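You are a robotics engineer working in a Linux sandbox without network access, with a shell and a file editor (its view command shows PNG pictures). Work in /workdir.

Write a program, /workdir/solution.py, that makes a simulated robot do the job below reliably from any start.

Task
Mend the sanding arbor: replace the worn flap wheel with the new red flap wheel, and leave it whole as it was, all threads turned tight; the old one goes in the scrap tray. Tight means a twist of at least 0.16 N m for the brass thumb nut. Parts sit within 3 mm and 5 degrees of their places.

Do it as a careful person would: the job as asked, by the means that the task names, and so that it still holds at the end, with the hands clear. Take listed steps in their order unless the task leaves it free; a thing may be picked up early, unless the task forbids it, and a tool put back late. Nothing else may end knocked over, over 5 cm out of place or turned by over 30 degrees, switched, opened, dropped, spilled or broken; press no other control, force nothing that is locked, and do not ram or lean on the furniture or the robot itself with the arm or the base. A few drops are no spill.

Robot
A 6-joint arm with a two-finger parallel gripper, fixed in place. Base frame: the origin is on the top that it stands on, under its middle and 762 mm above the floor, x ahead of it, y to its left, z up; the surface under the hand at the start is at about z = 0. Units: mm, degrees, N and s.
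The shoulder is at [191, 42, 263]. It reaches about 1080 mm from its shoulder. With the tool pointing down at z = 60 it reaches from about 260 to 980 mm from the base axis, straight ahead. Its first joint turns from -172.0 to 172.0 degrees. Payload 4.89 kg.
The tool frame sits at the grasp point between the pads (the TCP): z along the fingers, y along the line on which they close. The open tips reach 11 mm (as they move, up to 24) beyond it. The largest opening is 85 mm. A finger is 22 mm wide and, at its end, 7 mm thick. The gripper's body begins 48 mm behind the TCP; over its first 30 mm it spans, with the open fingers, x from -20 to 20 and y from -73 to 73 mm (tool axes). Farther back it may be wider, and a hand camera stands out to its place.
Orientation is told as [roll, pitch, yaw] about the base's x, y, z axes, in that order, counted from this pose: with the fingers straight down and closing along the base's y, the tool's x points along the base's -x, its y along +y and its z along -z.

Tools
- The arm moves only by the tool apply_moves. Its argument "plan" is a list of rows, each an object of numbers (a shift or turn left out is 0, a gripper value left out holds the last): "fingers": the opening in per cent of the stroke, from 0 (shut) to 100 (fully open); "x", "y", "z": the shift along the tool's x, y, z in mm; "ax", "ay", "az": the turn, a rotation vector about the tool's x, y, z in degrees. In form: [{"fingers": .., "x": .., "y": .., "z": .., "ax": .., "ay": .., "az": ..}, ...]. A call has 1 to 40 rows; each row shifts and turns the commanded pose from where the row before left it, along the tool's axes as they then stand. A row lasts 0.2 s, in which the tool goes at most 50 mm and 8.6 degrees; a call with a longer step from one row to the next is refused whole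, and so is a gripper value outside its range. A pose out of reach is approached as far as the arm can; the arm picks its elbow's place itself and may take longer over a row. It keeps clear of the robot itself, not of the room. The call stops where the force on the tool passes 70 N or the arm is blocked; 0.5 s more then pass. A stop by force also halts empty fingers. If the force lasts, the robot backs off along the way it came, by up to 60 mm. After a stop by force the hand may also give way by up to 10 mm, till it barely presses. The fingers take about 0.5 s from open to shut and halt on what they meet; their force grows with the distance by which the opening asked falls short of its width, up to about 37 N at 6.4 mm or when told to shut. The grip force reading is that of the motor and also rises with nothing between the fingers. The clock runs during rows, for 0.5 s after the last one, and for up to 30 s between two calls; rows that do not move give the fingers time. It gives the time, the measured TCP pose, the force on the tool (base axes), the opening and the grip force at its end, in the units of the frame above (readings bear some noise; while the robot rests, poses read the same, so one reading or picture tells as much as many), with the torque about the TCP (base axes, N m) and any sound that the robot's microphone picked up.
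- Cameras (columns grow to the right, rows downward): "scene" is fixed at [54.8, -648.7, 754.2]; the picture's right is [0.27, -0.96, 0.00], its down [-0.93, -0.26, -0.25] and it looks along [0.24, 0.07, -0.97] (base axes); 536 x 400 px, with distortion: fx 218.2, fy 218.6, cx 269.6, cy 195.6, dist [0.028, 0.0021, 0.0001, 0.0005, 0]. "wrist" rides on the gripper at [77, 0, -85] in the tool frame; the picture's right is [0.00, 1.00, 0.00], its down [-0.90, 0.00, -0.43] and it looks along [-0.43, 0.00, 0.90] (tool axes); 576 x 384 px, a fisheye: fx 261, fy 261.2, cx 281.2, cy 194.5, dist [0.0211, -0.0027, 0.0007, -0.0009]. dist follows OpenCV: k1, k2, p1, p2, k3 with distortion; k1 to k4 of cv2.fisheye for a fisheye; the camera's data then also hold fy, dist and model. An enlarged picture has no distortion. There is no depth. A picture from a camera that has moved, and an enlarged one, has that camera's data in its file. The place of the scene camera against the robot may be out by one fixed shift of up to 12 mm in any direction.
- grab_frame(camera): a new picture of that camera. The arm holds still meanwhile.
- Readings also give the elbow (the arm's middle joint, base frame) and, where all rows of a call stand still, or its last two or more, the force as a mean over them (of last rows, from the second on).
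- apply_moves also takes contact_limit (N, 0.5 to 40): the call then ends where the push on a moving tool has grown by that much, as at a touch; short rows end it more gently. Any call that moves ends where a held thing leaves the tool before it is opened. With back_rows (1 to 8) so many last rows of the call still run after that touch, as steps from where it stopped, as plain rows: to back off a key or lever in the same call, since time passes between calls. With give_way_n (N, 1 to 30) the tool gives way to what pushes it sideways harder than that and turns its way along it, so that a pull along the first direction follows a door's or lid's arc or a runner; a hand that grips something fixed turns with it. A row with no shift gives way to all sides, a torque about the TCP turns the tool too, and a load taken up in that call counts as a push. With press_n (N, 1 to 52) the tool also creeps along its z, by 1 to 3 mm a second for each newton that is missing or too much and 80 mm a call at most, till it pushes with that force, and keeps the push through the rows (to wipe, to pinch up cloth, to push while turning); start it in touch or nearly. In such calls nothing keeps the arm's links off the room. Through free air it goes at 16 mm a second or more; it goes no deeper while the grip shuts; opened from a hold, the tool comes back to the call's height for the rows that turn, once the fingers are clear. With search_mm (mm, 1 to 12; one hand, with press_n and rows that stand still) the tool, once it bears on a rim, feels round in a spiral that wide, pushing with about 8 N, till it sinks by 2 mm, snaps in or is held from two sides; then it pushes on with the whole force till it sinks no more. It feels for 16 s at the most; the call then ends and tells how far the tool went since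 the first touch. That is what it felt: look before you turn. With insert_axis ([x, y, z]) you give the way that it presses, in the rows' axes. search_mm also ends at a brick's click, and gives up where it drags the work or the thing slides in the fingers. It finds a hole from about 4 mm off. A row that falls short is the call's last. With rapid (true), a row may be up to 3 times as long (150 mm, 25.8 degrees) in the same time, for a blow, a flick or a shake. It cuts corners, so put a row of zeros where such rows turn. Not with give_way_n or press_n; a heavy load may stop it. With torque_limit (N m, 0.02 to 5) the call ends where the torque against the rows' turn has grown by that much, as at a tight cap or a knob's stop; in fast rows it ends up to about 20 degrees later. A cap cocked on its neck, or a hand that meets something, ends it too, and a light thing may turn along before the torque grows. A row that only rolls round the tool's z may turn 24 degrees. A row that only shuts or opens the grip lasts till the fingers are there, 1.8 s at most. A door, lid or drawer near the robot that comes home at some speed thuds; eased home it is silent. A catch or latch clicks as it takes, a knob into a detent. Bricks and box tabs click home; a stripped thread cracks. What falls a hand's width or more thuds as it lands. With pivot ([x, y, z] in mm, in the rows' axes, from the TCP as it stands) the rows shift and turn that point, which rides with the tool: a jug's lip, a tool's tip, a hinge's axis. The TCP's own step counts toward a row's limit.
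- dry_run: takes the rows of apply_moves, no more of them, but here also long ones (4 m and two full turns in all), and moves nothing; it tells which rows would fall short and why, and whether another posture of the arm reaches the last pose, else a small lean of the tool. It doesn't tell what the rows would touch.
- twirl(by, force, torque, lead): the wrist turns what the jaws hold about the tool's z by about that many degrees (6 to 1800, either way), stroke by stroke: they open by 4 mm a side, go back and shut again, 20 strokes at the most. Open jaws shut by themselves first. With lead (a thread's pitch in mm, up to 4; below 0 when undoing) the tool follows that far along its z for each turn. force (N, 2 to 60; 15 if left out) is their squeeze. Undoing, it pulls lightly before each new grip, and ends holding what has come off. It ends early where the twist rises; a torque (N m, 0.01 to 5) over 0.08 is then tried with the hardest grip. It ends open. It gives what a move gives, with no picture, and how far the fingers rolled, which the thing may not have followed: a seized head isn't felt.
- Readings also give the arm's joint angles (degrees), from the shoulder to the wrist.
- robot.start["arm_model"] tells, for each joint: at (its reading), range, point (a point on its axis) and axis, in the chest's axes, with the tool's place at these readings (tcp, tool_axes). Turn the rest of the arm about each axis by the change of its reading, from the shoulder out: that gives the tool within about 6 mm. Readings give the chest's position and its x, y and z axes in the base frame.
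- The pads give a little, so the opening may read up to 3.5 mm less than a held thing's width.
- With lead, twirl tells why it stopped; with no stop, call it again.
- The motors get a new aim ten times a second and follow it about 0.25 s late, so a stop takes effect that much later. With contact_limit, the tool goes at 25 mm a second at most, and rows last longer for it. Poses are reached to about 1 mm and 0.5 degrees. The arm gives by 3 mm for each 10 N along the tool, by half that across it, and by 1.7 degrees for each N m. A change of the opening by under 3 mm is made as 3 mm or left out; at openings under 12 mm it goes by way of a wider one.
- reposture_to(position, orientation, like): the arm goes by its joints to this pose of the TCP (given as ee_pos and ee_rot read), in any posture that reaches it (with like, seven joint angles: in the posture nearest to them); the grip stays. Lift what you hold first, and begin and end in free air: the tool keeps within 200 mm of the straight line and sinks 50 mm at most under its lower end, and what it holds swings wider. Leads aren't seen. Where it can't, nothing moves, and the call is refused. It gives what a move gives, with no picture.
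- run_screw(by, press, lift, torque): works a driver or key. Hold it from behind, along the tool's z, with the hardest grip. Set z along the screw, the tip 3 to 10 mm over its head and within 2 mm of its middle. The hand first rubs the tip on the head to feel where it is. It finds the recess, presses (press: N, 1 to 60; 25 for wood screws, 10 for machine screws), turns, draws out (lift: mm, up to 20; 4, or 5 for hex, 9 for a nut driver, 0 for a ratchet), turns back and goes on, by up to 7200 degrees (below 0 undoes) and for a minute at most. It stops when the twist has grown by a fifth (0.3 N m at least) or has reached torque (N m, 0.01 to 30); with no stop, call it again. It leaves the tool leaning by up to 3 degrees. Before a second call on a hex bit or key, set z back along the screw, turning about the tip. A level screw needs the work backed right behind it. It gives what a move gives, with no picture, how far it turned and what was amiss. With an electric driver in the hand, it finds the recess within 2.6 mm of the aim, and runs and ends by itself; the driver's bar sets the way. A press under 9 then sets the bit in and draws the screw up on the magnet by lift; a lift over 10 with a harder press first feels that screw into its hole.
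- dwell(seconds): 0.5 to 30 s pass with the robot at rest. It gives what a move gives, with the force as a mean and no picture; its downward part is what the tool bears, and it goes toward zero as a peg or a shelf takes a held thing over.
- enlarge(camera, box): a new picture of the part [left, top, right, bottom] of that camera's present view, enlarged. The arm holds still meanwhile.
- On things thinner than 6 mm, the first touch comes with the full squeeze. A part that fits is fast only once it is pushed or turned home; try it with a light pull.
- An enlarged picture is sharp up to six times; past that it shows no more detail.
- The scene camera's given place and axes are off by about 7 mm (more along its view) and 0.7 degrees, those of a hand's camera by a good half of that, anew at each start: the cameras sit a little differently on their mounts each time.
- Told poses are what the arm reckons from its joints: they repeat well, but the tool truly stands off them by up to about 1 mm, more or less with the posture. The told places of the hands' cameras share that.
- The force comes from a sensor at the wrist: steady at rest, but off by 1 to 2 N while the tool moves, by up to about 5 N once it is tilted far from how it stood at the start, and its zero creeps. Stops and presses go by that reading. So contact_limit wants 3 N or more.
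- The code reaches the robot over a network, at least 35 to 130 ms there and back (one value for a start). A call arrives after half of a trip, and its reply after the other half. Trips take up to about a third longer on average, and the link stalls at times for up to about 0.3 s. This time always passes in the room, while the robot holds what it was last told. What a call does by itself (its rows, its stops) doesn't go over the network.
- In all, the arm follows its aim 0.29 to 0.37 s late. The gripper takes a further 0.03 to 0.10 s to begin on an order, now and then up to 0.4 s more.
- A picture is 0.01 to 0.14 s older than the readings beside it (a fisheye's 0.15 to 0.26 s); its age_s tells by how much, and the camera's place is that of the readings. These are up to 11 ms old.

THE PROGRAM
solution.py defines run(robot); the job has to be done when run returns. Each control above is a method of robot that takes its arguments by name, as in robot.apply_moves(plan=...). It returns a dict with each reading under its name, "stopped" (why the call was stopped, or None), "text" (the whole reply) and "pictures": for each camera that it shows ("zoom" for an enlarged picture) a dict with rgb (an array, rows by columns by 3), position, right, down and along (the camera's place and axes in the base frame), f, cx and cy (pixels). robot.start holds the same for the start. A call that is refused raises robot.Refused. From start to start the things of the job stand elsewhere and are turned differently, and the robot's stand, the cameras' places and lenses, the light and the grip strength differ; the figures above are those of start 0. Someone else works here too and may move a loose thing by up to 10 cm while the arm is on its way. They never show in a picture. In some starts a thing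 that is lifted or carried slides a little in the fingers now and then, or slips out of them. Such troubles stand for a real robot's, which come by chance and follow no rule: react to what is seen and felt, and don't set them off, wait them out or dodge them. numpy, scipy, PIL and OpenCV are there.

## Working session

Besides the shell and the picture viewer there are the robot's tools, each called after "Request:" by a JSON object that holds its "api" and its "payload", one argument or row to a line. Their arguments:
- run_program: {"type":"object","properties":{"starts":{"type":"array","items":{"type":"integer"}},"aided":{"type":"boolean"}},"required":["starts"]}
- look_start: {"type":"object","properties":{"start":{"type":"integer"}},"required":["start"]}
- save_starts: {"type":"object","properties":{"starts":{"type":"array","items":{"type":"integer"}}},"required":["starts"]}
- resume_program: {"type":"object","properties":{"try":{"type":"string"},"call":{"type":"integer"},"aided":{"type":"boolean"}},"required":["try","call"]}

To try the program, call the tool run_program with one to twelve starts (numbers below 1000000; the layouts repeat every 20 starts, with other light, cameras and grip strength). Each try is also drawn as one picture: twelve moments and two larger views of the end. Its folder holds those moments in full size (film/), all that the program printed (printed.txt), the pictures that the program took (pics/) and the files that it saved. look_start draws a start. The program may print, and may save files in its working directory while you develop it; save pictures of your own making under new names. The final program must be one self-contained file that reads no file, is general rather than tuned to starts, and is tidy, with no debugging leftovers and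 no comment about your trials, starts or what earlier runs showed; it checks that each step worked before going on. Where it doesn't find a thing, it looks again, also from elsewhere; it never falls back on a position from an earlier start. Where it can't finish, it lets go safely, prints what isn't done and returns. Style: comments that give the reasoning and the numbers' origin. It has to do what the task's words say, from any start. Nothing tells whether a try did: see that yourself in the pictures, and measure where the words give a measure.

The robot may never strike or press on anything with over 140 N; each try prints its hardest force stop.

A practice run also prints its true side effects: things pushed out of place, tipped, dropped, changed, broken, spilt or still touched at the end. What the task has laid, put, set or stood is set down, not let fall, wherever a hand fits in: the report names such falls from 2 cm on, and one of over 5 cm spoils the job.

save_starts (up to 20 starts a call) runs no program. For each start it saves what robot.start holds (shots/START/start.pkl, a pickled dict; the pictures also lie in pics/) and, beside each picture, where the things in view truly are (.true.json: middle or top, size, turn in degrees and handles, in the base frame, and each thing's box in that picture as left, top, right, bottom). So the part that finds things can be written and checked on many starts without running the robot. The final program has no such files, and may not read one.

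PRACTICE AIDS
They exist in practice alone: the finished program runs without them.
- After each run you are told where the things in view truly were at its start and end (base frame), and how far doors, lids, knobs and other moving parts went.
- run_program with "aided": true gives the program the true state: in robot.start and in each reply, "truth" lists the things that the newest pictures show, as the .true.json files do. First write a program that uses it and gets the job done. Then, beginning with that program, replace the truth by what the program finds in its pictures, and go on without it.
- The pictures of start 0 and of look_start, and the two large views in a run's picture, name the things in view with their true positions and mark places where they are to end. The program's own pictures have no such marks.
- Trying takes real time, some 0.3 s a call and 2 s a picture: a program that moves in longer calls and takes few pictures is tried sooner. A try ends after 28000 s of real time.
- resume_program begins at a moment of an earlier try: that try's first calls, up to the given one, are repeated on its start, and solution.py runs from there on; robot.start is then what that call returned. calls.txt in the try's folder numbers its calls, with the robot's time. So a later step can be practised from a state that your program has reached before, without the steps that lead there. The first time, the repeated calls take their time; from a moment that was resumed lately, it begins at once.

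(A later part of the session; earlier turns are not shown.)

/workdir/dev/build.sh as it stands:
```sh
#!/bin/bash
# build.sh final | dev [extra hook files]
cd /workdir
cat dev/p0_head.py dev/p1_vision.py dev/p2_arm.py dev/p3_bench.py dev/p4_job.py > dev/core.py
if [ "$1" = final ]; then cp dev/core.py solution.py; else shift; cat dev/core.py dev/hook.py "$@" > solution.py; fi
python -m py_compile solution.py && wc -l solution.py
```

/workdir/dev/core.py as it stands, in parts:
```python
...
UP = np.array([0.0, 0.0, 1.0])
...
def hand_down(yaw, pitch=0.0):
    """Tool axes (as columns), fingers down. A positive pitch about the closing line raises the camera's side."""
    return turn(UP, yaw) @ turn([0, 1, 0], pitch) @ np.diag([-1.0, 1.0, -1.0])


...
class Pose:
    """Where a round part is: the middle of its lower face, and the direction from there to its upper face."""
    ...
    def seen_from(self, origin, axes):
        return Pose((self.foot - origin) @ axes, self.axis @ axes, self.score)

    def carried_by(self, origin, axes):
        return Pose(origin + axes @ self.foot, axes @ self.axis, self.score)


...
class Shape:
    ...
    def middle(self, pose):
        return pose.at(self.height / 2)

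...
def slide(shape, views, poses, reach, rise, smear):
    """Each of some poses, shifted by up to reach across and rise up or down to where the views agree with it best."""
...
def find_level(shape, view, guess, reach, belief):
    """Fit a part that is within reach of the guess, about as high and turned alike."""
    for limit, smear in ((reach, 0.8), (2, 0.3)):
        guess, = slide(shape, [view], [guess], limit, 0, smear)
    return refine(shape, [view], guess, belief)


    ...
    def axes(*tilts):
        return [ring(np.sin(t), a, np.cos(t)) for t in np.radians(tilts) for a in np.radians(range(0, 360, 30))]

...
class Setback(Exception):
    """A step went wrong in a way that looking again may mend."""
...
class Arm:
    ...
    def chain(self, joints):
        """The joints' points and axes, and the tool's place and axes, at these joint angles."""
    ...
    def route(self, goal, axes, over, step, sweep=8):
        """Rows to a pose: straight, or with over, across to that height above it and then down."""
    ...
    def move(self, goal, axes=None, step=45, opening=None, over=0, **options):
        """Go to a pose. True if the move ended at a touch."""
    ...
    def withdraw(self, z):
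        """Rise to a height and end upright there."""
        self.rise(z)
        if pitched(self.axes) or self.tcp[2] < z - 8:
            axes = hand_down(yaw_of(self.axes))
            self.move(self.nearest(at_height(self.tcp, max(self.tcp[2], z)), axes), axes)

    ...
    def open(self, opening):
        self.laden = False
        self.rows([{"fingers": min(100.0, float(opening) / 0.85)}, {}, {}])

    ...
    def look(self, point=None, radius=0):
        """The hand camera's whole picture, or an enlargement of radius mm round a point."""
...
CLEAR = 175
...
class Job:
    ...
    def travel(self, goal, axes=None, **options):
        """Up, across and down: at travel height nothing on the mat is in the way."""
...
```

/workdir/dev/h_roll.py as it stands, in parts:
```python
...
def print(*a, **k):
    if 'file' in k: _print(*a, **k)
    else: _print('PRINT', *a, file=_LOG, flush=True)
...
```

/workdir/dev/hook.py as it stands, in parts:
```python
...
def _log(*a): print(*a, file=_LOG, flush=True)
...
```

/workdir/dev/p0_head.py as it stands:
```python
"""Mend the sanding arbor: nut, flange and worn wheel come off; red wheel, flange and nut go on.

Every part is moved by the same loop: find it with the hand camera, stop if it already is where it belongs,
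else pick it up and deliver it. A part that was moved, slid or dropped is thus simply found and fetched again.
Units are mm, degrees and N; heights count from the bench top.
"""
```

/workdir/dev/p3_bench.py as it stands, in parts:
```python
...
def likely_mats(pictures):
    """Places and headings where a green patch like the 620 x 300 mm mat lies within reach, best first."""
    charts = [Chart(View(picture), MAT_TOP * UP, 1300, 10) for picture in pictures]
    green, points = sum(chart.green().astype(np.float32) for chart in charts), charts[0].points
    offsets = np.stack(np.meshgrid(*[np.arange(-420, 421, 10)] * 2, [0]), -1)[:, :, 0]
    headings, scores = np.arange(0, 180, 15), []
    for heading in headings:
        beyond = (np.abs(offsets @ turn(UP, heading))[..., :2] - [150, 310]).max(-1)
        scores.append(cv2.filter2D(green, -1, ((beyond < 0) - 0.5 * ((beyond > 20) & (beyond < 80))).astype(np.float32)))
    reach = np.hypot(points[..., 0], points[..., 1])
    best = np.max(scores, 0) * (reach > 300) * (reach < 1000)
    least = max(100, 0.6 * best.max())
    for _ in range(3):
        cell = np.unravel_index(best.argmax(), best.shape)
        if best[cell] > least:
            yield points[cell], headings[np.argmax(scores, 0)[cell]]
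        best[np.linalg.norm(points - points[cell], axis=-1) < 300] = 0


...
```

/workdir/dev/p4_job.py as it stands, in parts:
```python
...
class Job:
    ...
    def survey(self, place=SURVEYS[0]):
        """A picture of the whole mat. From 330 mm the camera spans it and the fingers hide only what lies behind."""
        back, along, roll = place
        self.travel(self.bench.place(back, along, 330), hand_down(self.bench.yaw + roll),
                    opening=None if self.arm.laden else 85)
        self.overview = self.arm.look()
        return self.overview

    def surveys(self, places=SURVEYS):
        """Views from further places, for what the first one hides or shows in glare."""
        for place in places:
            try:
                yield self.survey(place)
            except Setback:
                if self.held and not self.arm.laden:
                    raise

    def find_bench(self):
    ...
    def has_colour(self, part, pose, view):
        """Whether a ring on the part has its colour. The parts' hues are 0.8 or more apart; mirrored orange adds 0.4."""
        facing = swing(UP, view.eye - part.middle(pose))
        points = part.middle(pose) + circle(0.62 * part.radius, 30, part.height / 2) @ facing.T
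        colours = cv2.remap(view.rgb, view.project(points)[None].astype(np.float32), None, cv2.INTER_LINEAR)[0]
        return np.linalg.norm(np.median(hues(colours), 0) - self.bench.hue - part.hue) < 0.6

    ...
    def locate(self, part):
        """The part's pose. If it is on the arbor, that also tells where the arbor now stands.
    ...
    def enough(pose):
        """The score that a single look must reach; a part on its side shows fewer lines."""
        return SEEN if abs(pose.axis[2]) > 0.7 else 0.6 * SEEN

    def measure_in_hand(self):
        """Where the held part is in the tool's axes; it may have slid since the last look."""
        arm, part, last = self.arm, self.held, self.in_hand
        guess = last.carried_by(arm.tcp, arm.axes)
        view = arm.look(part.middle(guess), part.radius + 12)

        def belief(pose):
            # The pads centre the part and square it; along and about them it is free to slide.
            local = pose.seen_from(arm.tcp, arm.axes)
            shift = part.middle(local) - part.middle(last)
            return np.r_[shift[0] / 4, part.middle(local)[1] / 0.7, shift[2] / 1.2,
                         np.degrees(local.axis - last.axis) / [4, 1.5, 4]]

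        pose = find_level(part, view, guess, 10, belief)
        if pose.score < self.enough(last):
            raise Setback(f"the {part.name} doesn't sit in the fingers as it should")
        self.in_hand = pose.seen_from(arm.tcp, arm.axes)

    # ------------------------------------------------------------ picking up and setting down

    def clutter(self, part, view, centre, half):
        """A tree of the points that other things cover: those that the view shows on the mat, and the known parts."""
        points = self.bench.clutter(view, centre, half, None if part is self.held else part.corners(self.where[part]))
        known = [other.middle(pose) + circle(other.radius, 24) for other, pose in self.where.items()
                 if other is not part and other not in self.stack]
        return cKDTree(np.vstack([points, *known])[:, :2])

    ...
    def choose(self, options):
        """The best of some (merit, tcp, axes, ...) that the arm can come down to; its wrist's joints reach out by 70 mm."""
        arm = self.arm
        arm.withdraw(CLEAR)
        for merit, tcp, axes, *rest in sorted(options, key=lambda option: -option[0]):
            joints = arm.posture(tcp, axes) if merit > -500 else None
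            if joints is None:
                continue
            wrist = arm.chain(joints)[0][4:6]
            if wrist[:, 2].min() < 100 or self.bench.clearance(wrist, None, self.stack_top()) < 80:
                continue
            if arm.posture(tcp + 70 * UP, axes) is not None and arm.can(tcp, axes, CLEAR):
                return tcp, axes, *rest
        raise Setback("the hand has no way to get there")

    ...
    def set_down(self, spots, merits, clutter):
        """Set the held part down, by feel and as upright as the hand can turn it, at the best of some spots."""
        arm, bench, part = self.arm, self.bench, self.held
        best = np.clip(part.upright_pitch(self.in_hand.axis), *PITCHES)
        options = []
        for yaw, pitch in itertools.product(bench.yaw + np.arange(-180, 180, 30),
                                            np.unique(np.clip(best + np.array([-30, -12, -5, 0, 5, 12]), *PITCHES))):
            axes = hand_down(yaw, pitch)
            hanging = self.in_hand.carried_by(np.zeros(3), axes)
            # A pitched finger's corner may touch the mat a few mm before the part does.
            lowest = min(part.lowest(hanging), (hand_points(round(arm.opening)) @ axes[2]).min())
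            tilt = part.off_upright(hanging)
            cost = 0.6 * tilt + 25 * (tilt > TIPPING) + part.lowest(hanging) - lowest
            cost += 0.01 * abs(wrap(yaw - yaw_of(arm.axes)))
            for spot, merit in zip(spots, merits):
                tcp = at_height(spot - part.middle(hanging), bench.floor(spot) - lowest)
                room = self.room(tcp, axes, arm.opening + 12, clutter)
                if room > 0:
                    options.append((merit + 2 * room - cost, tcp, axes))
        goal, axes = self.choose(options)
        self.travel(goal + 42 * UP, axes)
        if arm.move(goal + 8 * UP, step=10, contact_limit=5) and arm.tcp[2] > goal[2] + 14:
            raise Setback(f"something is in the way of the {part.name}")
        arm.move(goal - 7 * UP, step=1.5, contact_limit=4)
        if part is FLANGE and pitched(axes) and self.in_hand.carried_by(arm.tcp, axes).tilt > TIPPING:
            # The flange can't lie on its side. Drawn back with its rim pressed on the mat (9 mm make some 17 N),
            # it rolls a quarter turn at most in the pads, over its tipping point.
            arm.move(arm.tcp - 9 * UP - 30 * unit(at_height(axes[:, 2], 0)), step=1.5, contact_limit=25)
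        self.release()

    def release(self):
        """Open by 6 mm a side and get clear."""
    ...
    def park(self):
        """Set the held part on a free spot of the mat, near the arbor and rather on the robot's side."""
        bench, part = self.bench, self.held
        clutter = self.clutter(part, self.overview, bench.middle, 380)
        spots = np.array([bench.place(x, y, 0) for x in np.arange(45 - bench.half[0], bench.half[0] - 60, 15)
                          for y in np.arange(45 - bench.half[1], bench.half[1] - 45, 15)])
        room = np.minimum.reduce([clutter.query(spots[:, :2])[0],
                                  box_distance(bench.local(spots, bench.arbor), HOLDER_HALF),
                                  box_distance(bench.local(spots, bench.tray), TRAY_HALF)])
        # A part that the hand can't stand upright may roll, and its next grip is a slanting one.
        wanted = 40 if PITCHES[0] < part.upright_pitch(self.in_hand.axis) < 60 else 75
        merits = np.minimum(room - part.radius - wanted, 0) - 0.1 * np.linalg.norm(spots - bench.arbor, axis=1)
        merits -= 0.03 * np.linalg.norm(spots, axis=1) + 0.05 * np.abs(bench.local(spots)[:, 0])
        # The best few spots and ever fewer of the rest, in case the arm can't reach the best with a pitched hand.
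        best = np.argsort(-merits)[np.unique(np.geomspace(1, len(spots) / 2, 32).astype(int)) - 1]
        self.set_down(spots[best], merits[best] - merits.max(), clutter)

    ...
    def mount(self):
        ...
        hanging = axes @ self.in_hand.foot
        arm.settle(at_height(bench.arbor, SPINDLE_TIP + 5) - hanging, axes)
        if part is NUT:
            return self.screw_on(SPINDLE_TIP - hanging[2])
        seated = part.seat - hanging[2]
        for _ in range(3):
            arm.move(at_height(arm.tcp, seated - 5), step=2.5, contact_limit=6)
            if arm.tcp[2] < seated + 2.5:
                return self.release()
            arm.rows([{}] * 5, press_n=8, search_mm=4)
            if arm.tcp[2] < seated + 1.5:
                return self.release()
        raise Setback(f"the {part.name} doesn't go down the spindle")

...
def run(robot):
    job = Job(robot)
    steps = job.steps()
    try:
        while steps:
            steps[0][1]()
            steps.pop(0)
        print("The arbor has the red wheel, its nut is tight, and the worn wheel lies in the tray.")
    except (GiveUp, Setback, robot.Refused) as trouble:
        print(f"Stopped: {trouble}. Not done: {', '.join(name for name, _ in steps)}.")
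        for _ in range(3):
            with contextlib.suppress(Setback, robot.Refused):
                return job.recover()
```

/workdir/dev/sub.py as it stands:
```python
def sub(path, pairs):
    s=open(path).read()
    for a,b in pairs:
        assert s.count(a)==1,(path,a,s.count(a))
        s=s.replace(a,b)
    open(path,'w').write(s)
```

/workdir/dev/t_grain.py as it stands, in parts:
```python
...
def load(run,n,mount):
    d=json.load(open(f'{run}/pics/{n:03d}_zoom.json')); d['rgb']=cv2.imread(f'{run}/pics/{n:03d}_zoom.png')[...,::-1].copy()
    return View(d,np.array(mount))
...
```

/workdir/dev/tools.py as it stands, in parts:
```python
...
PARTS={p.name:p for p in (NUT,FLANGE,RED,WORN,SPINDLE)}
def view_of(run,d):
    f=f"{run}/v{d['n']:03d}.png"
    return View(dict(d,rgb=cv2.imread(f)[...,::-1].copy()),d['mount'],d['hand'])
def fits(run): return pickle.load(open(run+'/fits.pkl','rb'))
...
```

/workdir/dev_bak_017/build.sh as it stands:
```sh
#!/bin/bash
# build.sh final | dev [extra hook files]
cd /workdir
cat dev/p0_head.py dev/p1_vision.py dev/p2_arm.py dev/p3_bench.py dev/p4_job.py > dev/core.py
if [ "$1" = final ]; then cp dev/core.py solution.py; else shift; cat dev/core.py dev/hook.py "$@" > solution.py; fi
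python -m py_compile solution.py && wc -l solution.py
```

```bash
cd /workdir && for s in 121 128 124; do echo == $s; python - <<E
import sys; sys.path.insert(0,'dev')
import pickle
last=None
for r in pickle.load(open('runs/032_start$s/fits.pkl','rb')):
    v=r['views'][-1]
    t=[t for t in (v['truth'] or []) if t['name']=='arbor holder']
    if t:
        k=(t[0]['centre'],t[0]['yaw'])
        if k!=last: print(v['n'],r['who'],r['part'],k); last=k
E
done; tail -42 runs/032_start128/log.txt | grep -v close_look | cut -c1-190; grep -E "unscrew" runs/032_start128/log.txt | cut -c1-190
```

```text
== 121
10 find_arbor<run brass thumb nut ([195.0, -620.0, 69.0], -90.0)
278 inspect<locate brass thumb nut ([195.0, -618.0, 69.0], -90.0)
== 128
7 find_arbor<run brass thumb nut ([195.0, -570.0, 69.0], -90.0)
248 inspect<locate brass thumb nut ([195.0, -568.0, 69.0], -91.0)
267 inspect<locate worn flap wheel ([195.0, -568.0, 69.0], -92.0)
== 124
7 find_arbor<run brass thumb nut ([195.0, -670.0, 69.0], -90.0)
387 inspect<locate brass thumb nut ([196.0, -669.0, 69.0], -94.0)
224 457.3 apply lower_hand<reach_for [220.4 -459.3 38.3] [0.3 0.0 -60.0] F [-0.0 0.3 -0.3] Mz 0.02 w 48.0 contact_limit=6    
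    FIT confirm<recheck brass thumb nut [225] mid [220.9 -460.3 19.6] axis [-0.0 0.0] t0.0 score 0.70 TRUE [220 -460 20] y-148 t0 0.2s
226 459.1 apply shut<pick [219.8 -459.8 38.2] [0.2 0.0 -60.0] F [-0.1 0.4 0.0] Mz 0.01 w 30.0     
227 460.5 apply pick<attempt [219.8 -459.8 52.9] [0.2 0.0 -60.0] F [-0.0 0.4 -1.4] Mz -0.03 w 30.0     
    FIT measure_in_hand<pick brass thumb nut [228] mid [220.6 -460.3 34.6] axis [-0.5 -0.2] t0.5 score 0.74 TRUE [220 -460 34] y-148 t1 0.2s
229 462.5 apply withdraw<mount [219.9 -459.6 174.9] [0.2 0.1 -60.0] F [-0.0 1.3 -0.9] Mz 0.0 w 30.0     
231 465.3 apply mount<attempt [245.5 -570.0 174.7] [0.0 -0.1 0.3] F [0.2 0.4 -1.0] Mz -0.01 w 30.0     
    FIT measure_in_hand<mount brass thumb nut [232] mid [246.5 -570.0 156.5] axis [0.2 -0.7] t0.7 score 0.73 TRUE [246 -570 156] y-88 t1 0.2s
    FIT confirm<mount clamping flange [233] mid [195.3 -569.1 110.7] axis [-0.0 -0.0] t0.0 score 0.68 TRUE [195 -569 111] y-111 t0 0.2s
234 467.4 apply mount<attempt [194.6 -568.6 156.3] [0.0 -0.1 -0.3] F [-0.1 0.6 -1.0] Mz 0.01 w 30.0     
235 469.2 apply screw_on<mount [194.5 -569.0 151.0] [-0.1 -0.1 -0.1] F [0.2 -0.4 0.1] Mz 0.03 w 30.0 contact_limit=5   stopped in row 6: the force on the tool changed by as much as was asked
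236 472.0 apply screw_on<mount [195.3 -568.9 150.4] [-0.1 0.1 -149.8] F [4.5 1.8 1.9] Mz 0.05 w 30.0 press_n=5    
237 473.8 apply sticks<screw_on [195.3 -568.9 150.4] [-0.1 0.1 -149.8] F [1.2 0.1 -1.2] Mz 0.04 w 30.0 contact_limit=10   stopped in row 6: the force on the tool changed by as much as was as
238 526.6 twirl twirl<run_down [194.8 -569.1 147.6] [-0.7 -0.5 -150.0] F [0.1 0.4 -0.3] Mz -0.01 w 44.8 by=720.0 force=30 lead=1.25 torque=0.17 720.0   
239 580.8 twirl twirl<run_down [195.1 -568.4 144.7] [-1.0 -0.8 -149.7] F [0.1 0.7 -0.6] Mz -0.02 w 44.8 by=720.0 force=30 lead=1.25 torque=0.17 720.0   
240 629.9 twirl twirl<run_down [194.9 -568.4 141.7] [-0.9 0.3 -96.3] F [0.1 0.8 -0.2] Mz -0.01 w 45.2 by=720.0 force=30 lead=1.25 torque=0.17 472.0  the twist at the wrist rose to the torque
241 631.4 apply open<release [194.9 -568.4 141.6] [-0.9 0.3 -96.3] F [0.1 0.8 -0.1] Mz -0.01 w 57.2     
242 632.8 apply withdraw<release [195.0 -568.0 175.1] [-0.9 0.3 -96.3] F [-0.1 1.1 -0.4] Mz -0.04 w 57.2     
    FIT inspect<locate brass thumb nut [245, 248] mid [194.7 -568.2 125.6] axis [-0.0 0.0] t0.0 score 0.63 TRUE [195 -568 125] y8 t0 0.4s
250 641.1 apply reach_for<is_tight [194.6 -567.6 172.2] [0.0 -0.1 0.0] F [0.3 0.3 -0.5] Mz 0.0 w 48.0     
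    FIT confirm<recheck brass thumb nut [251] mid [195.2 -568.2 125.1] axis [0.0 0.0] t0.0 score 0.68 TRUE [195 -568 125] y8 t0 0.2s
252 642.7 apply reach_for<is_tight [195.4 -568.2 171.6] [0.0 -0.1 0.0] F [0.2 0.5 -0.6] Mz -0.01 w 48.0     
253 645.0 apply lower_hand<reach_for [195.4 -568.3 143.9] [-0.1 0.6 0.0] F [0.1 0.4 0.3] Mz 0.0 w 48.0 contact_limit=6    
    FIT confirm<recheck brass thumb nut [254] mid [195.1 -568.2 125.2] axis [-0.0 0.0] t0.0 score 0.70 TRUE [195 -568 125] y8 t0 0.2s
255 646.8 apply shut<is_tight [195.4 -568.2 144.1] [0.0 0.5 -0.1] F [0.9 2.4 1.1] Mz -0.03 w 29.6     
256 648.5 apply is_tight<attempt [195.0 -568.3 144.1] [0.0 0.5 -2.8] F [-0.3 0.9 0.2] Mz 0.04 w 29.6     
257 650.2 apply is_tight<attempt [195.2 -568.3 144.0] [0.0 0.3 -5.6] F [0.2 0.1 0.5] Mz 0.19 w 29.1     
258 651.9 apply is_tight<attempt [195.2 -568.3 144.0] [0.0 0.3 -8.4] F [-0.2 0.7 0.3] Mz 0.25 w 29.1     
259 653.7 apply is_tight<attempt [195.3 -568.4 144.0] [0.0 0.3 -11.6] F [-0.4 0.2 -0.0] Mz 0.3 w 28.8     
260 655.2 apply open<release [195.3 -568.3 144.0] [0.0 0.3 -12.1] F [-0.3 0.4 -0.1] Mz 0.02 w 41.2     
261 656.5 apply withdraw<release [195.2 -568.6 174.5] [0.0 0.3 -12.1] F [0.1 0.8 -0.2] Mz -0.02 w 41.2     
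    FIT inspect<locate worn flap wheel [264, 267] mid [193.2 -771.7 31.5] axis [0.0 0.0] t0.0 score 0.55 TRUE [193 -772 31] y-97 t0 0.4s
269 664.1 apply survey<surveys [199.0 -564.9 329.0] [-0.1 -0.1 -0.1] F [-0.1 1.2 -0.4] Mz -0.01 w 85.2     
    FIT inspect<locate brass thumb nut [273, 276] mid [194.8 -568.2 125.5] axis [0.0 0.0] t0.0 score 0.63 TRUE [195 -568 125] y3 t0 0.4s
277 670.3 apply check<run [249.6 -633.6 260.3] [0.1 0.0 -0.1] F [-0.1 0.7 -0.2] Mz -0.01 w 85.2     
PRINT The arbor has the red wheel, its nut is tight, and the worn wheel lies in the tray.
47 115.8 twirl twirl<unscrew [195.0 -570.0 146.2] [0.5 -0.8 -0.9] F [-0.4 0.0 -0.4] Mz 0.01 w 44.8 by=-720.0 force=45 lead=-1.25 -720.0   
48 182.8 twirl twirl<unscrew [194.6 -569.9 148.7] [1.1 -0.8 -1.6] F [-0.4 0.0 -0.4] Mz 0.01 w 45.2 by=-720.0 force=45 lead=-1.25 -720.0   
49 248.7 twirl twirl<unscrew [194.3 -569.6 152.1] [1.9 0.3 -42.1] F [-0.4 -0.0 -0.2] Mz 0.01 w 44.8 by=-679.5595262082616 force=45 lead=-1.25 -680.0   
50 250.0 apply unscrew<pick [195.5 -569.7 151.1] [-0.1 -0.1 -42.1] F [-0.6 0.2 0.1] Mz 0.0 w 44.8     
51 251.5 apply shut<unscrew [195.5 -569.8 151.2] [-0.1 -0.2 -42.1] F [-0.3 0.5 1.9] Mz 0.0 w 30.0     
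52 253.7 apply sticks<unscrew [195.8 -569.7 157.6] [0.3 0.4 -42.1] F [-0.3 0.4 -1.0] Mz -0.02 w 30.0 contact_limit=10    
```

```bash
cd /workdir && cat > dev/t_slide.py <<'E'
exec(open('/workdir/dev/tools.py').read())
rows=[]
for d in sorted(glob.glob('runs/032_start*')+glob.glob('runs/022_start*')+glob.glob('runs/028_start10[1259]')):
    for r in fits(d):
        if not r['who'].startswith('measure_in_hand'): continue
        part=PARTS[r['part']]; v=r['views'][0]
        tr=[t for t in (v['truth'] or []) if t['name']==part.name and 'centre' in t]
        if not tr: continue
        tr=np.array(tr[0]['centre']); view=view_of(d,v); tcp,axes,_=v['hand']; guess=Pose(*r['guess'])
        def fit(slid):
            start=Pose(guess.foot-slid*UP,guess.axis); last=start.seen_from(tcp,axes)
            def belief(pose):
                local = pose.seen_from(tcp, axes)
                shift = part.middle(local) - part.middle(last)
                return np.r_[shift[0] / 4, part.middle(local)[1] / 0.7, shift[2] / 1.2,
                             np.degrees(local.axis - last.axis) / [4, 1.5, 4]]
            return find_level(part,view,start,10,belief)
        ps=[fit(s) for s in (0,3,6,9,12,15,18)]
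        rows.append((d[5:],v['n'],part.name[:6],part.middle(guess)[2]-tr[2],[(p.score,part.middle(p)-tr,guess.foot[2]-p.foot[2]) for p in ps]))
pickle.dump(rows,open('/tmp/slide.pkl','wb'))
for d,n,name,slid,ps in rows:
    b=int(np.argmax([p[0]-0.004*p[2] for p in ps]))
    if abs(slid)>2 or b: print(d,n,name,'slid %.1f'%slid,'scores',np.array([p[0] for p in ps]),'err0',ps[0][1],'best',b,ps[b][1])
print(len(rows))
E
time python dev/t_slide.py
```

```text
028_start102 556 brass  slid 0.4 scores [0.54 0.6  0.59 0.49 0.4  0.32 0.3 ] err0 [-2.47  0.03 -1.46] best 1 [-1.13 -0.05 -2.93]
028_start102 671 clampi slid -0.7 scores [0.51 0.55 0.16 0.07 0.04 0.04 0.05] err0 [-3.07  0.99 -0.78] best 1 [-1.75  0.73 -1.07]
028_start102 701 clampi slid -0.1 scores [0.58 0.59 0.11 0.07 0.05 0.11 0.04] err0 [-2.7   0.02 -0.14] best 1 [-1.49 -0.29 -0.49]
028_start102 794 clampi slid 0.2 scores [0.38 0.45 0.11 0.08 0.05 0.04 0.04] err0 [-3.62  0.95 -0.1 ] best 1 [-1.38  0.56 -1.11]
028_start105 525 brass  slid -0.1 scores [0.51 0.59 0.57 0.49 0.27 0.28 0.24] err0 [-1.4  -0.88 -1.71] best 1 [-0.03 -0.24 -3.63]
028_start105 553 brass  slid 0.1 scores [0.6  0.61 0.21 0.1  0.11 0.1  0.04] err0 [ 0.26  1.82 -0.22] best 1 [ 0.45  0.73 -0.53]
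028_start105 690 clampi slid 0.2 scores [0.7  0.71 0.21 0.06 0.06 0.08 0.05] err0 [ 2.24  1.13 -0.  ] best 1 [ 1.24  0.74 -0.33]
028_start109 119 brass  slid 0.6 scores [0.67 0.68 0.18 0.06 0.06 0.06 0.04] err0 [ 2.11 -0.58  0.51] best 1 [ 1.15 -0.04  0.23]
028_start109 783 clampi slid 2.3 scores [0.46 0.49 0.48 0.45 0.4  0.39 0.33] err0 [0.2  1.02 3.32] best 1 [0.35 1.15 1.51]
028_start109 937 clampi slid 0.4 scores [0.64 0.64 0.11 0.11 0.12 0.09 0.05] err0 [-2.79  0.86  0.56] best 1 [-1.73  0.87  0.26]
032_start124 178 red fl slid 19.8 scores [0.17 0.25 0.29 0.4  0.48 0.6  0.62] err0 [-4.76 -0.45 17.04] best 6 [-0.78 -0.61  1.65]
032_start124 252 red fl slid 5.4 scores [0.51 0.62 0.63 0.58 0.51 0.45 0.42] err0 [-1.87 -0.58  3.3 ] best 2 [ 0.07 -0.06  1.19]
032_start126 263 clampi slid 2.4 scores [0.68 0.67 0.56 0.52 0.4  0.35 0.27] err0 [-0.56  0.93  1.07] best 0 [-0.56  0.93  1.07]
191
real	1m28.339s
user	1m26.002s
sys	0m2.294s
```

```bash
cd /workdir && python - <<'E'
import sys; sys.path.insert(0,'dev')
from sub import sub
s=open('dev/p4_job.py').read()
a=s.index("    def measure_in_hand(self):"); b=s.index("    # ------------------------------------------------------------ picking up and setting down")
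s=s[:a]+'''    def measure_in_hand(self):
        """Where the held part is in the tool's axes; it may have slid down since the last look."""
        arm, part = self.arm, self.held
        last = self.in_hand.carried_by(arm.tcp, arm.axes)
        view = arm.look(part.middle(last), part.radius + 12)

        def fit(slid):
            guess = Pose(last.foot - slid * UP, last.axis)

            def belief(pose):
                # The pads centre the part and square it; along and about them it is free to slide.
                x, _, z = (part.middle(pose) - part.middle(guess)) @ arm.axes
                y = (part.middle(pose) - arm.tcp) @ arm.axes[:, 1]
                return np.r_[x / 4, y / 0.7, z / 1.2, np.degrees(pose.axis - last.axis) @ arm.axes / [4, 1.5, 4]]

            return find_level(part, view, guess, 10, belief)

        # One view tells depth only by the part's size, so each depth gets a fit; a slide has to score better.
        pose = max(map(fit, (0, 3, 6, 10, 14, 18)), key=lambda pose: pose.score + 0.004 * pose.foot[2])
        if pose.score < self.enough(last):
            raise Setback(f"the {part.name} doesn't sit in the fingers as it should")
        self.in_hand = pose.seen_from(arm.tcp, arm.axes)

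'''+s[b:]
open('dev/p4_job.py','w').write(s)
sub('dev/p4_job.py',[
('''        if arm.move(goal + 8 * UP, step=10, contact_limit=5) and arm.tcp[2] > goal[2] + 14:
            raise Setback(f"something is in the way of the {part.name}")
''','''        # A part that slid in the fingers touches down early; a wheel or the tray's rim stands 30 mm high.
        if arm.move(goal + 8 * UP, step=10, contact_limit=5) and arm.tcp[2] > goal[2] + 25:
            self.overview = None
            raise Setback(f"something is in the way of the {part.name}")
'''),
("self.clutter(part, self.overview, bench.middle, 380)","self.clutter(part, self.overview or self.survey(), bench.middle, 380)"),
('''        except Setback:
            self.park()
            self.locate(below)''','''        except Setback:
            self.survey()
            self.park()
            self.locate(below)'''),
('''            arm.rows([{}] * 5, press_n=8, search_mm=4)
            if arm.tcp[2] < seated + 1.5:
''','''            arm.rows([{}] * 5, press_n=8, search_mm=4)
            # This far down it is on the spindle, even if it slid in the fingers; a look will tell if it is home.
            if arm.tcp[2] < seated + 12:
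'''),
('''            return self.release()
        self.survey()
        self.park()
''','''            return self.release()
        self.park()
'''),
('''        """Whether a ring on the part has its colour. The parts' hues are 0.8 or more apart; mirrored orange adds 0.4."""''',
 '''        """Whether a ring on the part has its colour. Parts differ by 0.8 or more; mirrored orange adds up to 0.4."""'''),
('''        """The best of some (merit, tcp, axes, ...) that the arm can come down to; its wrist's joints reach out by 70 mm."""''',
 '''        """The best of some (merit, tcp, axes, ...) that the arm can come down to."""'''),
('''            wrist = arm.chain(joints)[0][4:6]
''','''            # The housings of the wrist's joints reach out by 70 mm.
            wrist = arm.chain(joints)[0][4:6]
'''),
('''    except (GiveUp, Setback, robot.Refused) as trouble:
        print(f"Stopped''','''    except Exception as trouble:
        # Whatever the trouble, a held part is set down and the hand gets clear.
        print(f"Stopped'''),
])
sub('dev/p3_bench.py',[
('''        scores.append(cv2.filter2D(green, -1, ((beyond < 0) - 0.5 * ((beyond > 20) & (beyond < 80))).astype(np.float32)))
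''','''        template = (beyond < 0) - 0.5 * ((beyond > 20) & (beyond < 80))
        scores.append(cv2.filter2D(green, -1, template.astype(np.float32)))
'''),
])
E
dev/build.sh dev; awk 'length>120{print FILENAME": "FNR}' dev/p*.py; sed -n '/def recover/,/def persist/p' dev/p4_job.py; sed -n '/^def run/,$p' dev/p4_job.py
```

```text
1596 solution.py
    def recover(self):
        """After a setback: note where a lost part would have fallen, and get the hand empty and clear."""
        arm, part = self.arm, self.held
        if part and not arm.laden:
            self.where[part] = part.around(self.below(part, self.in_hand.carried_by(arm.tcp, arm.axes).foot), UP)
            self.fallen.add(part)
            self.held = None
        # A part that doesn't follow the hand is held by the arbor, so it can be let go.
        if not self.held or (arm.tcp[2] < CLEAR - 10 and self.sticks(CLEAR - arm.tcp[2])):
            return self.release()
        self.park()

    def persist(self, attempt, tries, failure):
def run(robot):
    job = Job(robot)
    steps = job.steps()
    try:
        while steps:
            steps[0][1]()
            steps.pop(0)
        print("The arbor has the red wheel, its nut is tight, and the worn wheel lies in the tray.")
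    except Exception as trouble:
        # Whatever the trouble, a held part is set down and the hand gets clear.
        print(f"Stopped: {trouble}. Not done: {', '.join(name for name, _ in steps)}.")
        for _ in range(3):
            with contextlib.suppress(Setback, robot.Refused):
                return job.recover()
```

```bash
cd /workdir && cat > dev/h_move.py <<'E'

# ---- dev: push the holder (or the tray) aside behind the program's back
_rf = Job.reach_for
def _push(s, centre, half, by):
    arm, b = s.arm, s.bench
    axes = hand_down(b.yaw, -15); start = centre + b.axes @ [-(half + 28), 0, 44]
    s.travel(start, axes, opening=0)
    arm.rows(arm.route(start + b.axes @ [by + 12, 0, 0], axes, 0, 6))
    arm.move(arm.tcp - b.axes @ [15, 0, 0], axes); arm.withdraw(CLEAR)
    _log('PUSHED')
def _reach(s, part, pose, axes, opening):
    k = _S['k'] = _S.get('k', 0) + 1
    want = _S.setdefault('want', {(145, -720): 1, (195, -620): 2, (245, -720): 3, (195, -720): 4, (195, -570): 5, (245, -620): 6, (95, -670): 7, (95, -720): -3}.get((round(s.bench.arbor[0] / 5) * 5, round(s.bench.arbor[1] / 10) * 10), 4))
    if k == want: _push(s, s.bench.arbor, 40, 65)
    if k == -want: _push(s, s.bench.tray + s.bench.axes @ [0, 30, 0], 70, 70)
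    return _rf(s, part, pose, axes, opening)
Job.reach_for = _reach
E
dev/build.sh dev dev/h_move.py
```

```text
1613 solution.py
```

Request:
{"api": "run_program", "payload": {
  "starts": [120,121,122,127,128,129,114,112],
  "aided": true
}}

```text
start 120: the program ran to its end; ended at 741 s after 324 calls; force stops 0; side effects: wheel arbor was pushed out of place; picture: runs/033_start120/film.png
truly, at the start (base frame, mm): red flap wheel middle [235.0, -500.0, 27.0], turned 171.0 degrees; clamping flange middle [145.0, -720.0, 111.0], turned -90.0 degrees; brass thumb nut middle [145.0, -720.0, 125.0], turned -90.0 degrees; worn flap wheel middle [145.0, -720.0, 89.0], turned -90.0 degrees; scrap tray top [145.0, -925.0, 16.0], turned -90.0 degrees; arbor holder middle [145.0, -720.0, 69.0], turned -90.0 degrees; blue flap wheel middle [100.0, -530.0, 27.0], turned -90.0 degrees; flap wheel board middle [200.0, -720.0, 15.0], turned -90.0 degrees; flap wheel leaflet middle [444.0, -702.0, 143.0], turned -91.0 degrees; plywood strip middle [491.0, -789.0, 576.0], turned -89.0 degrees
truly, at the end (base frame, mm): red flap wheel middle [207.0, -720.0, 89.0], turned 171.0 degrees; clamping flange middle [207.0, -720.0, 111.0], turned -90.0 degrees; brass thumb nut middle [207.0, -720.0, 125.0], turned -7.0 degrees; worn flap wheel middle [144.0, -907.0, 31.0], turned -150.0 degrees; scrap tray top [145.0, -925.0, 16.0], turned -90.0 degrees; arbor holder middle [207.0, -720.0, 69.0], turned -90.0 degrees; flap wheel leaflet middle [444.0, -702.0, 143.0], turned -91.0 degrees; flap wheel board middle [200.0, -720.0, 15.0], turned -90.0 degrees; scrap tray middle [145.0, -925.0, 30.0], turned -90.0 degrees; blue flap wheel middle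 [100.0, -530.0, 27.0], turned -90.0 degrees; plywood strip middle [491.0, -789.0, 576.0], turned -89.0 degrees; plywood strip middle [560.0, -789.0, 576.0], turned -91.0 degrees
truly, parts that move: extraction switch turns from 0 (shut) to 90 (open) degrees: 0 at the start, 0 to 0 on the way, 0 at the end; drill power switch turns from 0 (shut) to 90 (open) degrees: 0 at the start, 0 to 0 on the way, 0 at the end
the brass thumb nut is no longer where it was; looking again
The arbor has the red wheel, its nut is tight, and the worn wheel lies in the tray.

start 121: the program ran to its end; ended at 732 s after 320 calls; force stops 0; side effects: wheel arbor was pushed out of place; picture: runs/033_start121/film.png
truly, at the start (base frame, mm): red flap wheel middle [255.0, -381.0, 27.0], turned 31.0 degrees; clamping flange middle [195.0, -620.0, 111.0], turned -90.0 degrees; brass thumb nut middle [195.0, -620.0, 125.0], turned -90.0 degrees; worn flap wheel middle [195.0, -620.0, 89.0], turned -90.0 degrees; scrap tray top [195.0, -825.0, 16.0], turned -90.0 degrees
truly, at the end (base frame, mm): red flap wheel middle [257.0, -619.0, 89.0], turned -12.0 degrees; clamping flange middle [257.0, -618.0, 111.0], turned -93.0 degrees; brass thumb nut middle [257.0, -619.0, 125.0], turned -46.0 degrees; worn flap wheel middle [194.0, -822.0, 31.0], turned -89.0 degrees; scrap tray top [195.0, -825.0, 16.0], turned -90.0 degrees; arbor holder middle [257.0, -619.0, 69.0], turned -93.0 degrees; flap wheel leaflet middle [497.0, -627.0, 143.0], turned -91.0 degrees; flap wheel board middle [250.0, -620.0, 15.0], turned -90.0 degrees; scrap tray middle [195.0, -825.0, 30.0], turned -90.0 degrees; blue flap wheel middle [150.0, -430.0, 27.0], turned -90.0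 degrees; plywood strip middle [557.0, -682.0, 576.0], turned -91.0 degrees
truly, parts that move: extraction switch turns from 0 (shut) to 90 (open) degrees: 0 at the start, 0 to 0 on the way, 0 at the end; drill power switch turns from 0 (shut) to 90 (open) degrees: 0 at the start, 0 to 0 on the way, 0 at the end
the clamping flange is no longer where it was; looking again
The arbor has the red wheel, its nut is tight, and the worn wheel lies in the tray.

start 122: the program ran to its end; ended at 795 s after 337 calls; force stops 0; side effects: wheel arbor was pushed out of place; picture: runs/033_start122/film.png
truly, at the start (base frame, mm): red flap wheel middle [356.0, -620.0, 27.0], turned 122.0 degrees; clamping flange middle [245.0, -720.0, 111.0], turned -90.0 degrees; brass thumb nut middle [245.0, -720.0, 125.0], turned -90.0 degrees; worn flap wheel middle [245.0, -720.0, 89.0], turned -90.0 degrees; scrap tray top [245.0, -925.0, 16.0], turned -90.0 degrees; drill bit middle [400.0, -269.0, 65.0], turned -90.0 degrees; drill bit middle [400.0, -217.0, 65.0], turned -90.0 degrees; drill bit middle [400.0, -191.0, 65.0], turned -90.0 degrees; bit stand middle [400.0, -230.0, 20.0], turned -90.0 degrees; blue flap wheel middle [200.0, -530.0, 27.0], turned -90.0 degrees; drill power switch middle [525.0, -318.0, 46.0], turned to 0.0 degrees (shut 0.0, open 90.0); extraction switch middle [525.0, -402.0, 46.0], turned to 0.0 degrees (shut 0.0, open 90.0)
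truly, at the end (base frame, mm): red flap wheel middle [308.0, -719.0, 89.0], turned 97.0 degrees; clamping flange middle [308.0, -719.0, 111.0], turned 147.0 degrees; brass thumb nut middle [307.0, -719.0, 125.0], turned -27.0 degrees; worn flap wheel middle [244.0, -914.0, 31.0], turned 36.0 degrees; scrap tray top [245.0, -925.0, 16.0], turned -90.0 degrees; arbor holder middle [307.0, -719.0, 69.0], turned -90.0 degrees; flap wheel leaflet middle [545.0, -676.0, 143.0], turned -89.0 degrees; flap wheel board middle [300.0, -720.0, 15.0], turned -90.0 degrees; scrap tray middle [245.0, -925.0, 30.0], turned -90.0 degrees; blue flap wheel middle [200.0, -530.0, 27.0], turned -90.0 degrees
truly, parts that move: drill power switch turns from 0 (shut) to 90 (open) degrees: 0 at the start, 0 to 0 on the way, 0 at the end; extraction switch turns from 0 (shut) to 90 (open) degrees: 0 at the start, 0 to 0 on the way, 0 at the end; top bench drawer slides from 0 (shut) to 400 (open) mm: 0 at the start, 0 to 0 on the way, 0 at the end
the worn flap wheel is no longer where it was; looking again
the clamping flange lay in a tight spot; looking again
The arbor has the red wheel, its nut is tight, and the worn wheel lies in the tray.

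start 127: the program ran to its end; ended at 838 s after 366 calls; force stops 0; side effects: wheel arbor was pushed out of place; picture: runs/033_start127/film.png
truly, at the start (base frame, mm): red flap wheel middle [118.0, -619.0, 27.0], turned -179.0 degrees; clamping flange middle [195.0, -720.0, 111.0], turned -90.0 degrees; worn flap wheel middle [195.0, -720.0, 89.0], turned -90.0 degrees; scrap tray top [195.0, -925.0, 16.0], turned -90.0 degrees
truly, at the end (base frame, mm): red flap wheel middle [258.0, -719.0, 89.0], turned -126.0 degrees; clamping flange middle [258.0, -719.0, 111.0], turned 73.0 degrees; brass thumb nut middle [258.0, -719.0, 125.0], turned -110.0 degrees; worn flap wheel middle [194.0, -923.0, 31.0], turned -150.0 degrees; scrap tray top [195.0, -925.0, 16.0], turned -90.0 degrees; flap wheel leaflet middle [489.0, -720.0, 143.0], turned -90.0 degrees; arbor holder middle [258.0, -719.0, 69.0], turned -96.0 degrees; flap wheel board middle [250.0, -720.0, 15.0], turned -90.0 degrees; scrap tray middle [195.0, -925.0, 30.0], turned -90.0 degrees; blue flap wheel middle [150.0, -530.0, 27.0], turned -90.0 degrees; plywood strip middle [560.0, -780.0, 576.0], turned -90.0 degrees; plywood strip middle [615.0, -780.0, 576.0], turned -90.0 degrees
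truly, parts that move: feed lever turns from 0 (shut) to 100 (open) degrees: -0 at the start, -0 to -0 on the way, -0 at the end; chuck sleeve turns from 0 (shut) to 180 (open) degrees: -0 at the start, -0 to -0 on the way, -0 at the end; drill chuck turns from 0 (shut) to 360 (open) degrees: 0 at the start, 0 to 0 on the way, 0 at the end; drill power switch turns from 0 (shut) to 90 (open) degrees: 0 at the start, 0 to 0 on the way, 0 at the end; extraction switch turns from 0 (shut) to 90 (open) degrees: 0 at the start, 0 to 0 on the way, 0 at the end
the spindle is no longer where it was; looking again
The arbor has the red wheel, its nut is tight, and the worn wheel lies in the tray.

start 128: the program ran to its end; ended at 828 s after 407 calls; force stops 0; side effects: wheel arbor was pushed out of place; picture: runs/033_start128/film.png
truly, at the start (base frame, mm): red flap wheel middle [301.0, -408.0, 27.0], turned 95.0 degrees; clamping flange middle [195.0, -570.0, 111.0], turned -90.0 degrees; brass thumb nut middle [195.0, -570.0, 125.0], turned -90.0 degrees; worn flap wheel middle [195.0, -570.0, 89.0], turned -90.0 degrees; scrap tray top [195.0, -775.0, 16.0], turned -90.0 degrees; blue flap wheel middle [150.0, -380.0, 27.0], turned -90.0 degrees; arbor holder middle [195.0, -570.0, 69.0], turned -90.0 degrees; flap wheel leaflet middle [490.0, -570.0, 143.0], turned -90.0 degrees; flap wheel board middle [250.0, -570.0, 15.0], turned -90.0 degrees; extraction switch middle [475.0, -252.0, 46.0], turned to 0.0 degrees (shut 0.0, open 90.0); drill bit middle [350.0, -119.0, 65.0], turned -90.0 degrees; drill power switch middle [475.0, -168.0, 46.0], turned to 0.0 degrees (shut 0.0, open 90.0); plywood strip middle [556.0, -626.0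, 576.0], turned -90.0 degrees; drill bit middle [350.0, -67.0, 65.0], turned -90.0 degrees
truly, at the end (base frame, mm): red flap wheel middle [259.0, -568.0, 89.0], turned 93.0 degrees; clamping flange middle [259.0, -568.0, 111.0], turned 110.0 degrees; brass thumb nut middle [259.0, -567.0, 125.0], turned -48.0 degrees; worn flap wheel middle [193.0, -772.0, 31.0], turned -90.0 degrees; scrap tray top [195.0, -775.0, 16.0], turned -90.0 degrees; flap wheel leaflet middle [490.0, -570.0, 143.0], turned -90.0 degrees; arbor holder middle [259.0, -567.0, 69.0], turned -93.0 degrees; flap wheel board middle [250.0, -570.0, 15.0], turned -90.0 degrees; scrap tray middle [195.0, -775.0, 30.0], turned -90.0 degrees; blue flap wheel middle [150.0, -380.0, 27.0], turned -90.0 degrees; plywood strip middle [556.0, -626.0, 576.0], turned -90.0 degrees
truly, parts that move: extraction switch turns from 0 (shut) to 90 (open) degrees: 0 at the start, 0 to 0 on the way, 0 at the end; drill power switch turns from 0 (shut) to 90 (open) degrees: 0 at the start, 0 to 0 on the way, 0 at the end
the fingers met something on the way down to the clamping flange; looking again
the fingers met something on the way down to the clamping flange; looking again
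the clamping flange lay in a tight spot; looking again
the red flap wheel is no longer where it was; looking again
the brass thumb nut is no longer where it was; looking again
The arbor has the red wheel, its nut is tight, and the worn wheel lies in the tray.

start 129: the program ran to its end; ended at 911 s after 466 calls; force stops 0; side effects: wheel arbor was pushed out of place; picture: runs/033_start129/film.png
truly, at the start (base frame, mm): red flap wheel middle [320.0, -504.0, 27.0], turned 106.0 degrees; clamping flange middle [245.0, -620.0, 111.0], turned -90.0 degrees; brass thumb nut middle [245.0, -620.0, 125.0], turned -90.0 degrees; worn flap wheel middle [245.0, -620.0, 89.0], turned -90.0 degrees; scrap tray top [245.0, -825.0, 16.0], turned -90.0 degrees; arbor holder middle [245.0, -620.0, 69.0], turned -90.0 degrees; blue flap wheel middle [200.0, -430.0, 27.0], turned -90.0 degrees; flap wheel board middle [300.0, -620.0, 15.0], turned -90.0 degrees
truly, at the end (base frame, mm): red flap wheel middle [308.0, -621.0, 89.0], turned 102.0 degrees; clamping flange middle [308.0, -621.0, 111.0], turned -73.0 degrees; brass thumb nut middle [308.0, -620.0, 125.0], turned -158.0 degrees; worn flap wheel middle [242.0, -824.0, 31.0], turned -90.0 degrees; scrap tray top [245.0, -825.0, 16.0], turned -90.0 degrees; arbor holder middle [308.0, -620.0, 69.0], turned -94.0 degrees; flap wheel leaflet middle [544.0, -595.0, 143.0], turned -90.0 degrees; flap wheel board middle [300.0, -620.0, 15.0], turned -90.0 degrees; scrap tray middle [245.0, -825.0, 30.0], turned -90.0 degrees; blue flap wheel middle [200.0, -430.0, 27.0], turned -90.0 degrees
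truly, parts that move: extraction switch turns from 0 (shut) to 90 (open) degrees: 0 at the start, 0 to 0 on the way, 0 at the end; drill power switch turns from 0 (shut) to 90 (open) degrees: 0 at the start, 0 to 0 on the way, 0 at the end
the fingers met something on the way down to the brass thumb nut; looking again
the fingers met something on the way down to the brass thumb nut; looking again
the hand didn't get to its goal; looking again
the hand didn't get to its goal; looking again
the brass thumb nut lay in a tight spot; looking again
the fingers met something on the way down to the brass thumb nut; looking again
the brass thumb nut is no longer where it was; looking again
the clamping flange is no longer where it was; looking again
The arbor has the red wheel, its nut is tight, and the worn wheel lies in the tray.

start 114: the program ran to its end; ended at 761 s after 362 calls; force stops 0; side effects: wheel arbor was pushed out of place; picture: runs/033_start114/film.png
truly, at the start (base frame, mm): red flap wheel middle [210.0, -504.0, 27.0], turned -29.0 degrees; clamping flange middle [95.0, -670.0, 111.0], turned -90.0 degrees; brass thumb nut middle [95.0, -670.0, 125.0], turned -90.0 degrees; worn flap wheel middle [95.0, -670.0, 89.0], turned -90.0 degrees; scrap tray top [95.0, -875.0, 16.0], turned -90.0 degrees; blue flap wheel middle [50.0, -480.0, 27.0], turned -90.0 degrees; arbor holder middle [95.0, -670.0, 69.0], turned -90.0 degrees; flap wheel board middle [150.0, -670.0, 15.0], turned -90.0 degrees
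truly, at the end (base frame, mm): red flap wheel middle [159.0, -670.0, 89.0], turned -31.0 degrees; clamping flange middle [159.0, -670.0, 111.0], turned -114.0 degrees; brass thumb nut middle [158.0, -670.0, 125.0], turned -48.0 degrees; worn flap wheel middle [94.0, -873.0, 31.0], turned -90.0 degrees; scrap tray top [95.0, -875.0, 16.0], turned -90.0 degrees; flap wheel leaflet middle [395.0, -768.0, 143.0], turned -90.0 degrees; arbor holder middle [158.0, -670.0, 69.0], turned -93.0 degrees; flap wheel board middle [150.0, -670.0, 15.0], turned -90.0 degrees; scrap tray middle [95.0, -875.0, 30.0], turned -90.0 degrees; blue flap wheel middle [50.0, -480.0, 27.0], turned -90.0 degrees
truly, parts that move: extraction switch turns from 0 (shut) to 90 (open) degrees: 0 at the start, 0 to 0 on the way, 0 at the end; drill power switch turns from 0 (shut) to 90 (open) degrees: 0 at the start, 0 to 0 on the way, 0 at the end
the red flap wheel is no longer where it was; looking again
the clamping flange is no longer where it was; looking again
The arbor has the red wheel, its nut is tight, and the worn wheel lies in the tray.

start 112: the program ran to its end; ended at 757 s after 327 calls; force stops 0; side effects: none; picture: runs/033_start112/film.png
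truly, at the start (base frame, mm): red flap wheel middle [3.0, -732.0, 27.0], turned 8.0 degrees; clamping flange middle [95.0, -720.0, 111.0], turned -90.0 degrees; brass thumb nut middle [95.0, -720.0, 125.0], turned -90.0 degrees; worn flap wheel middle [95.0, -720.0, 89.0], turned -90.0 degrees; scrap tray top [95.0, -925.0, 16.0], turned -90.0 degrees
truly, at the end (base frame, mm): red flap wheel middle [96.0, -719.0, 89.0], turned 6.0 degrees; clamping flange middle [96.0, -719.0, 111.0], turned -113.0 degrees; brass thumb nut middle [96.0, -719.0, 125.0], turned 12.0 degrees; worn flap wheel middle [160.0, -921.0, 31.0], turned -176.0 degrees; scrap tray top [157.0, -940.0, 16.0], turned -103.0 degrees; arbor holder middle [96.0, -719.0, 69.0], turned -91.0 degrees; flap wheel board middle [150.0, -720.0, 15.0], turned -90.0 degrees; scrap tray middle [157.0, -940.0, 30.0], turned -103.0 degrees; flap wheel leaflet middle [389.0, -720.0, 143.0], turned -90.0 degrees; blue flap wheel middle [50.0, -530.0, 27.0], turned -90.0 degrees; plywood strip middle [451.0, -779.0, 576.0], turned -92.0 degrees
truly, parts that move: drill power switch turns from 0 (shut) to 90 (open) degrees: 0 at the start, 0 to 0 on the way, 0 at the end; extraction switch turns from 0 (shut) to 90 (open) degrees: 0 at the start, 0 to 0 on the way, 0 at the end
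something is in the way of the worn flap wheel; looking again
The arbor has the red wheel, its nut is tight, and the worn wheel lies in the tray.
```

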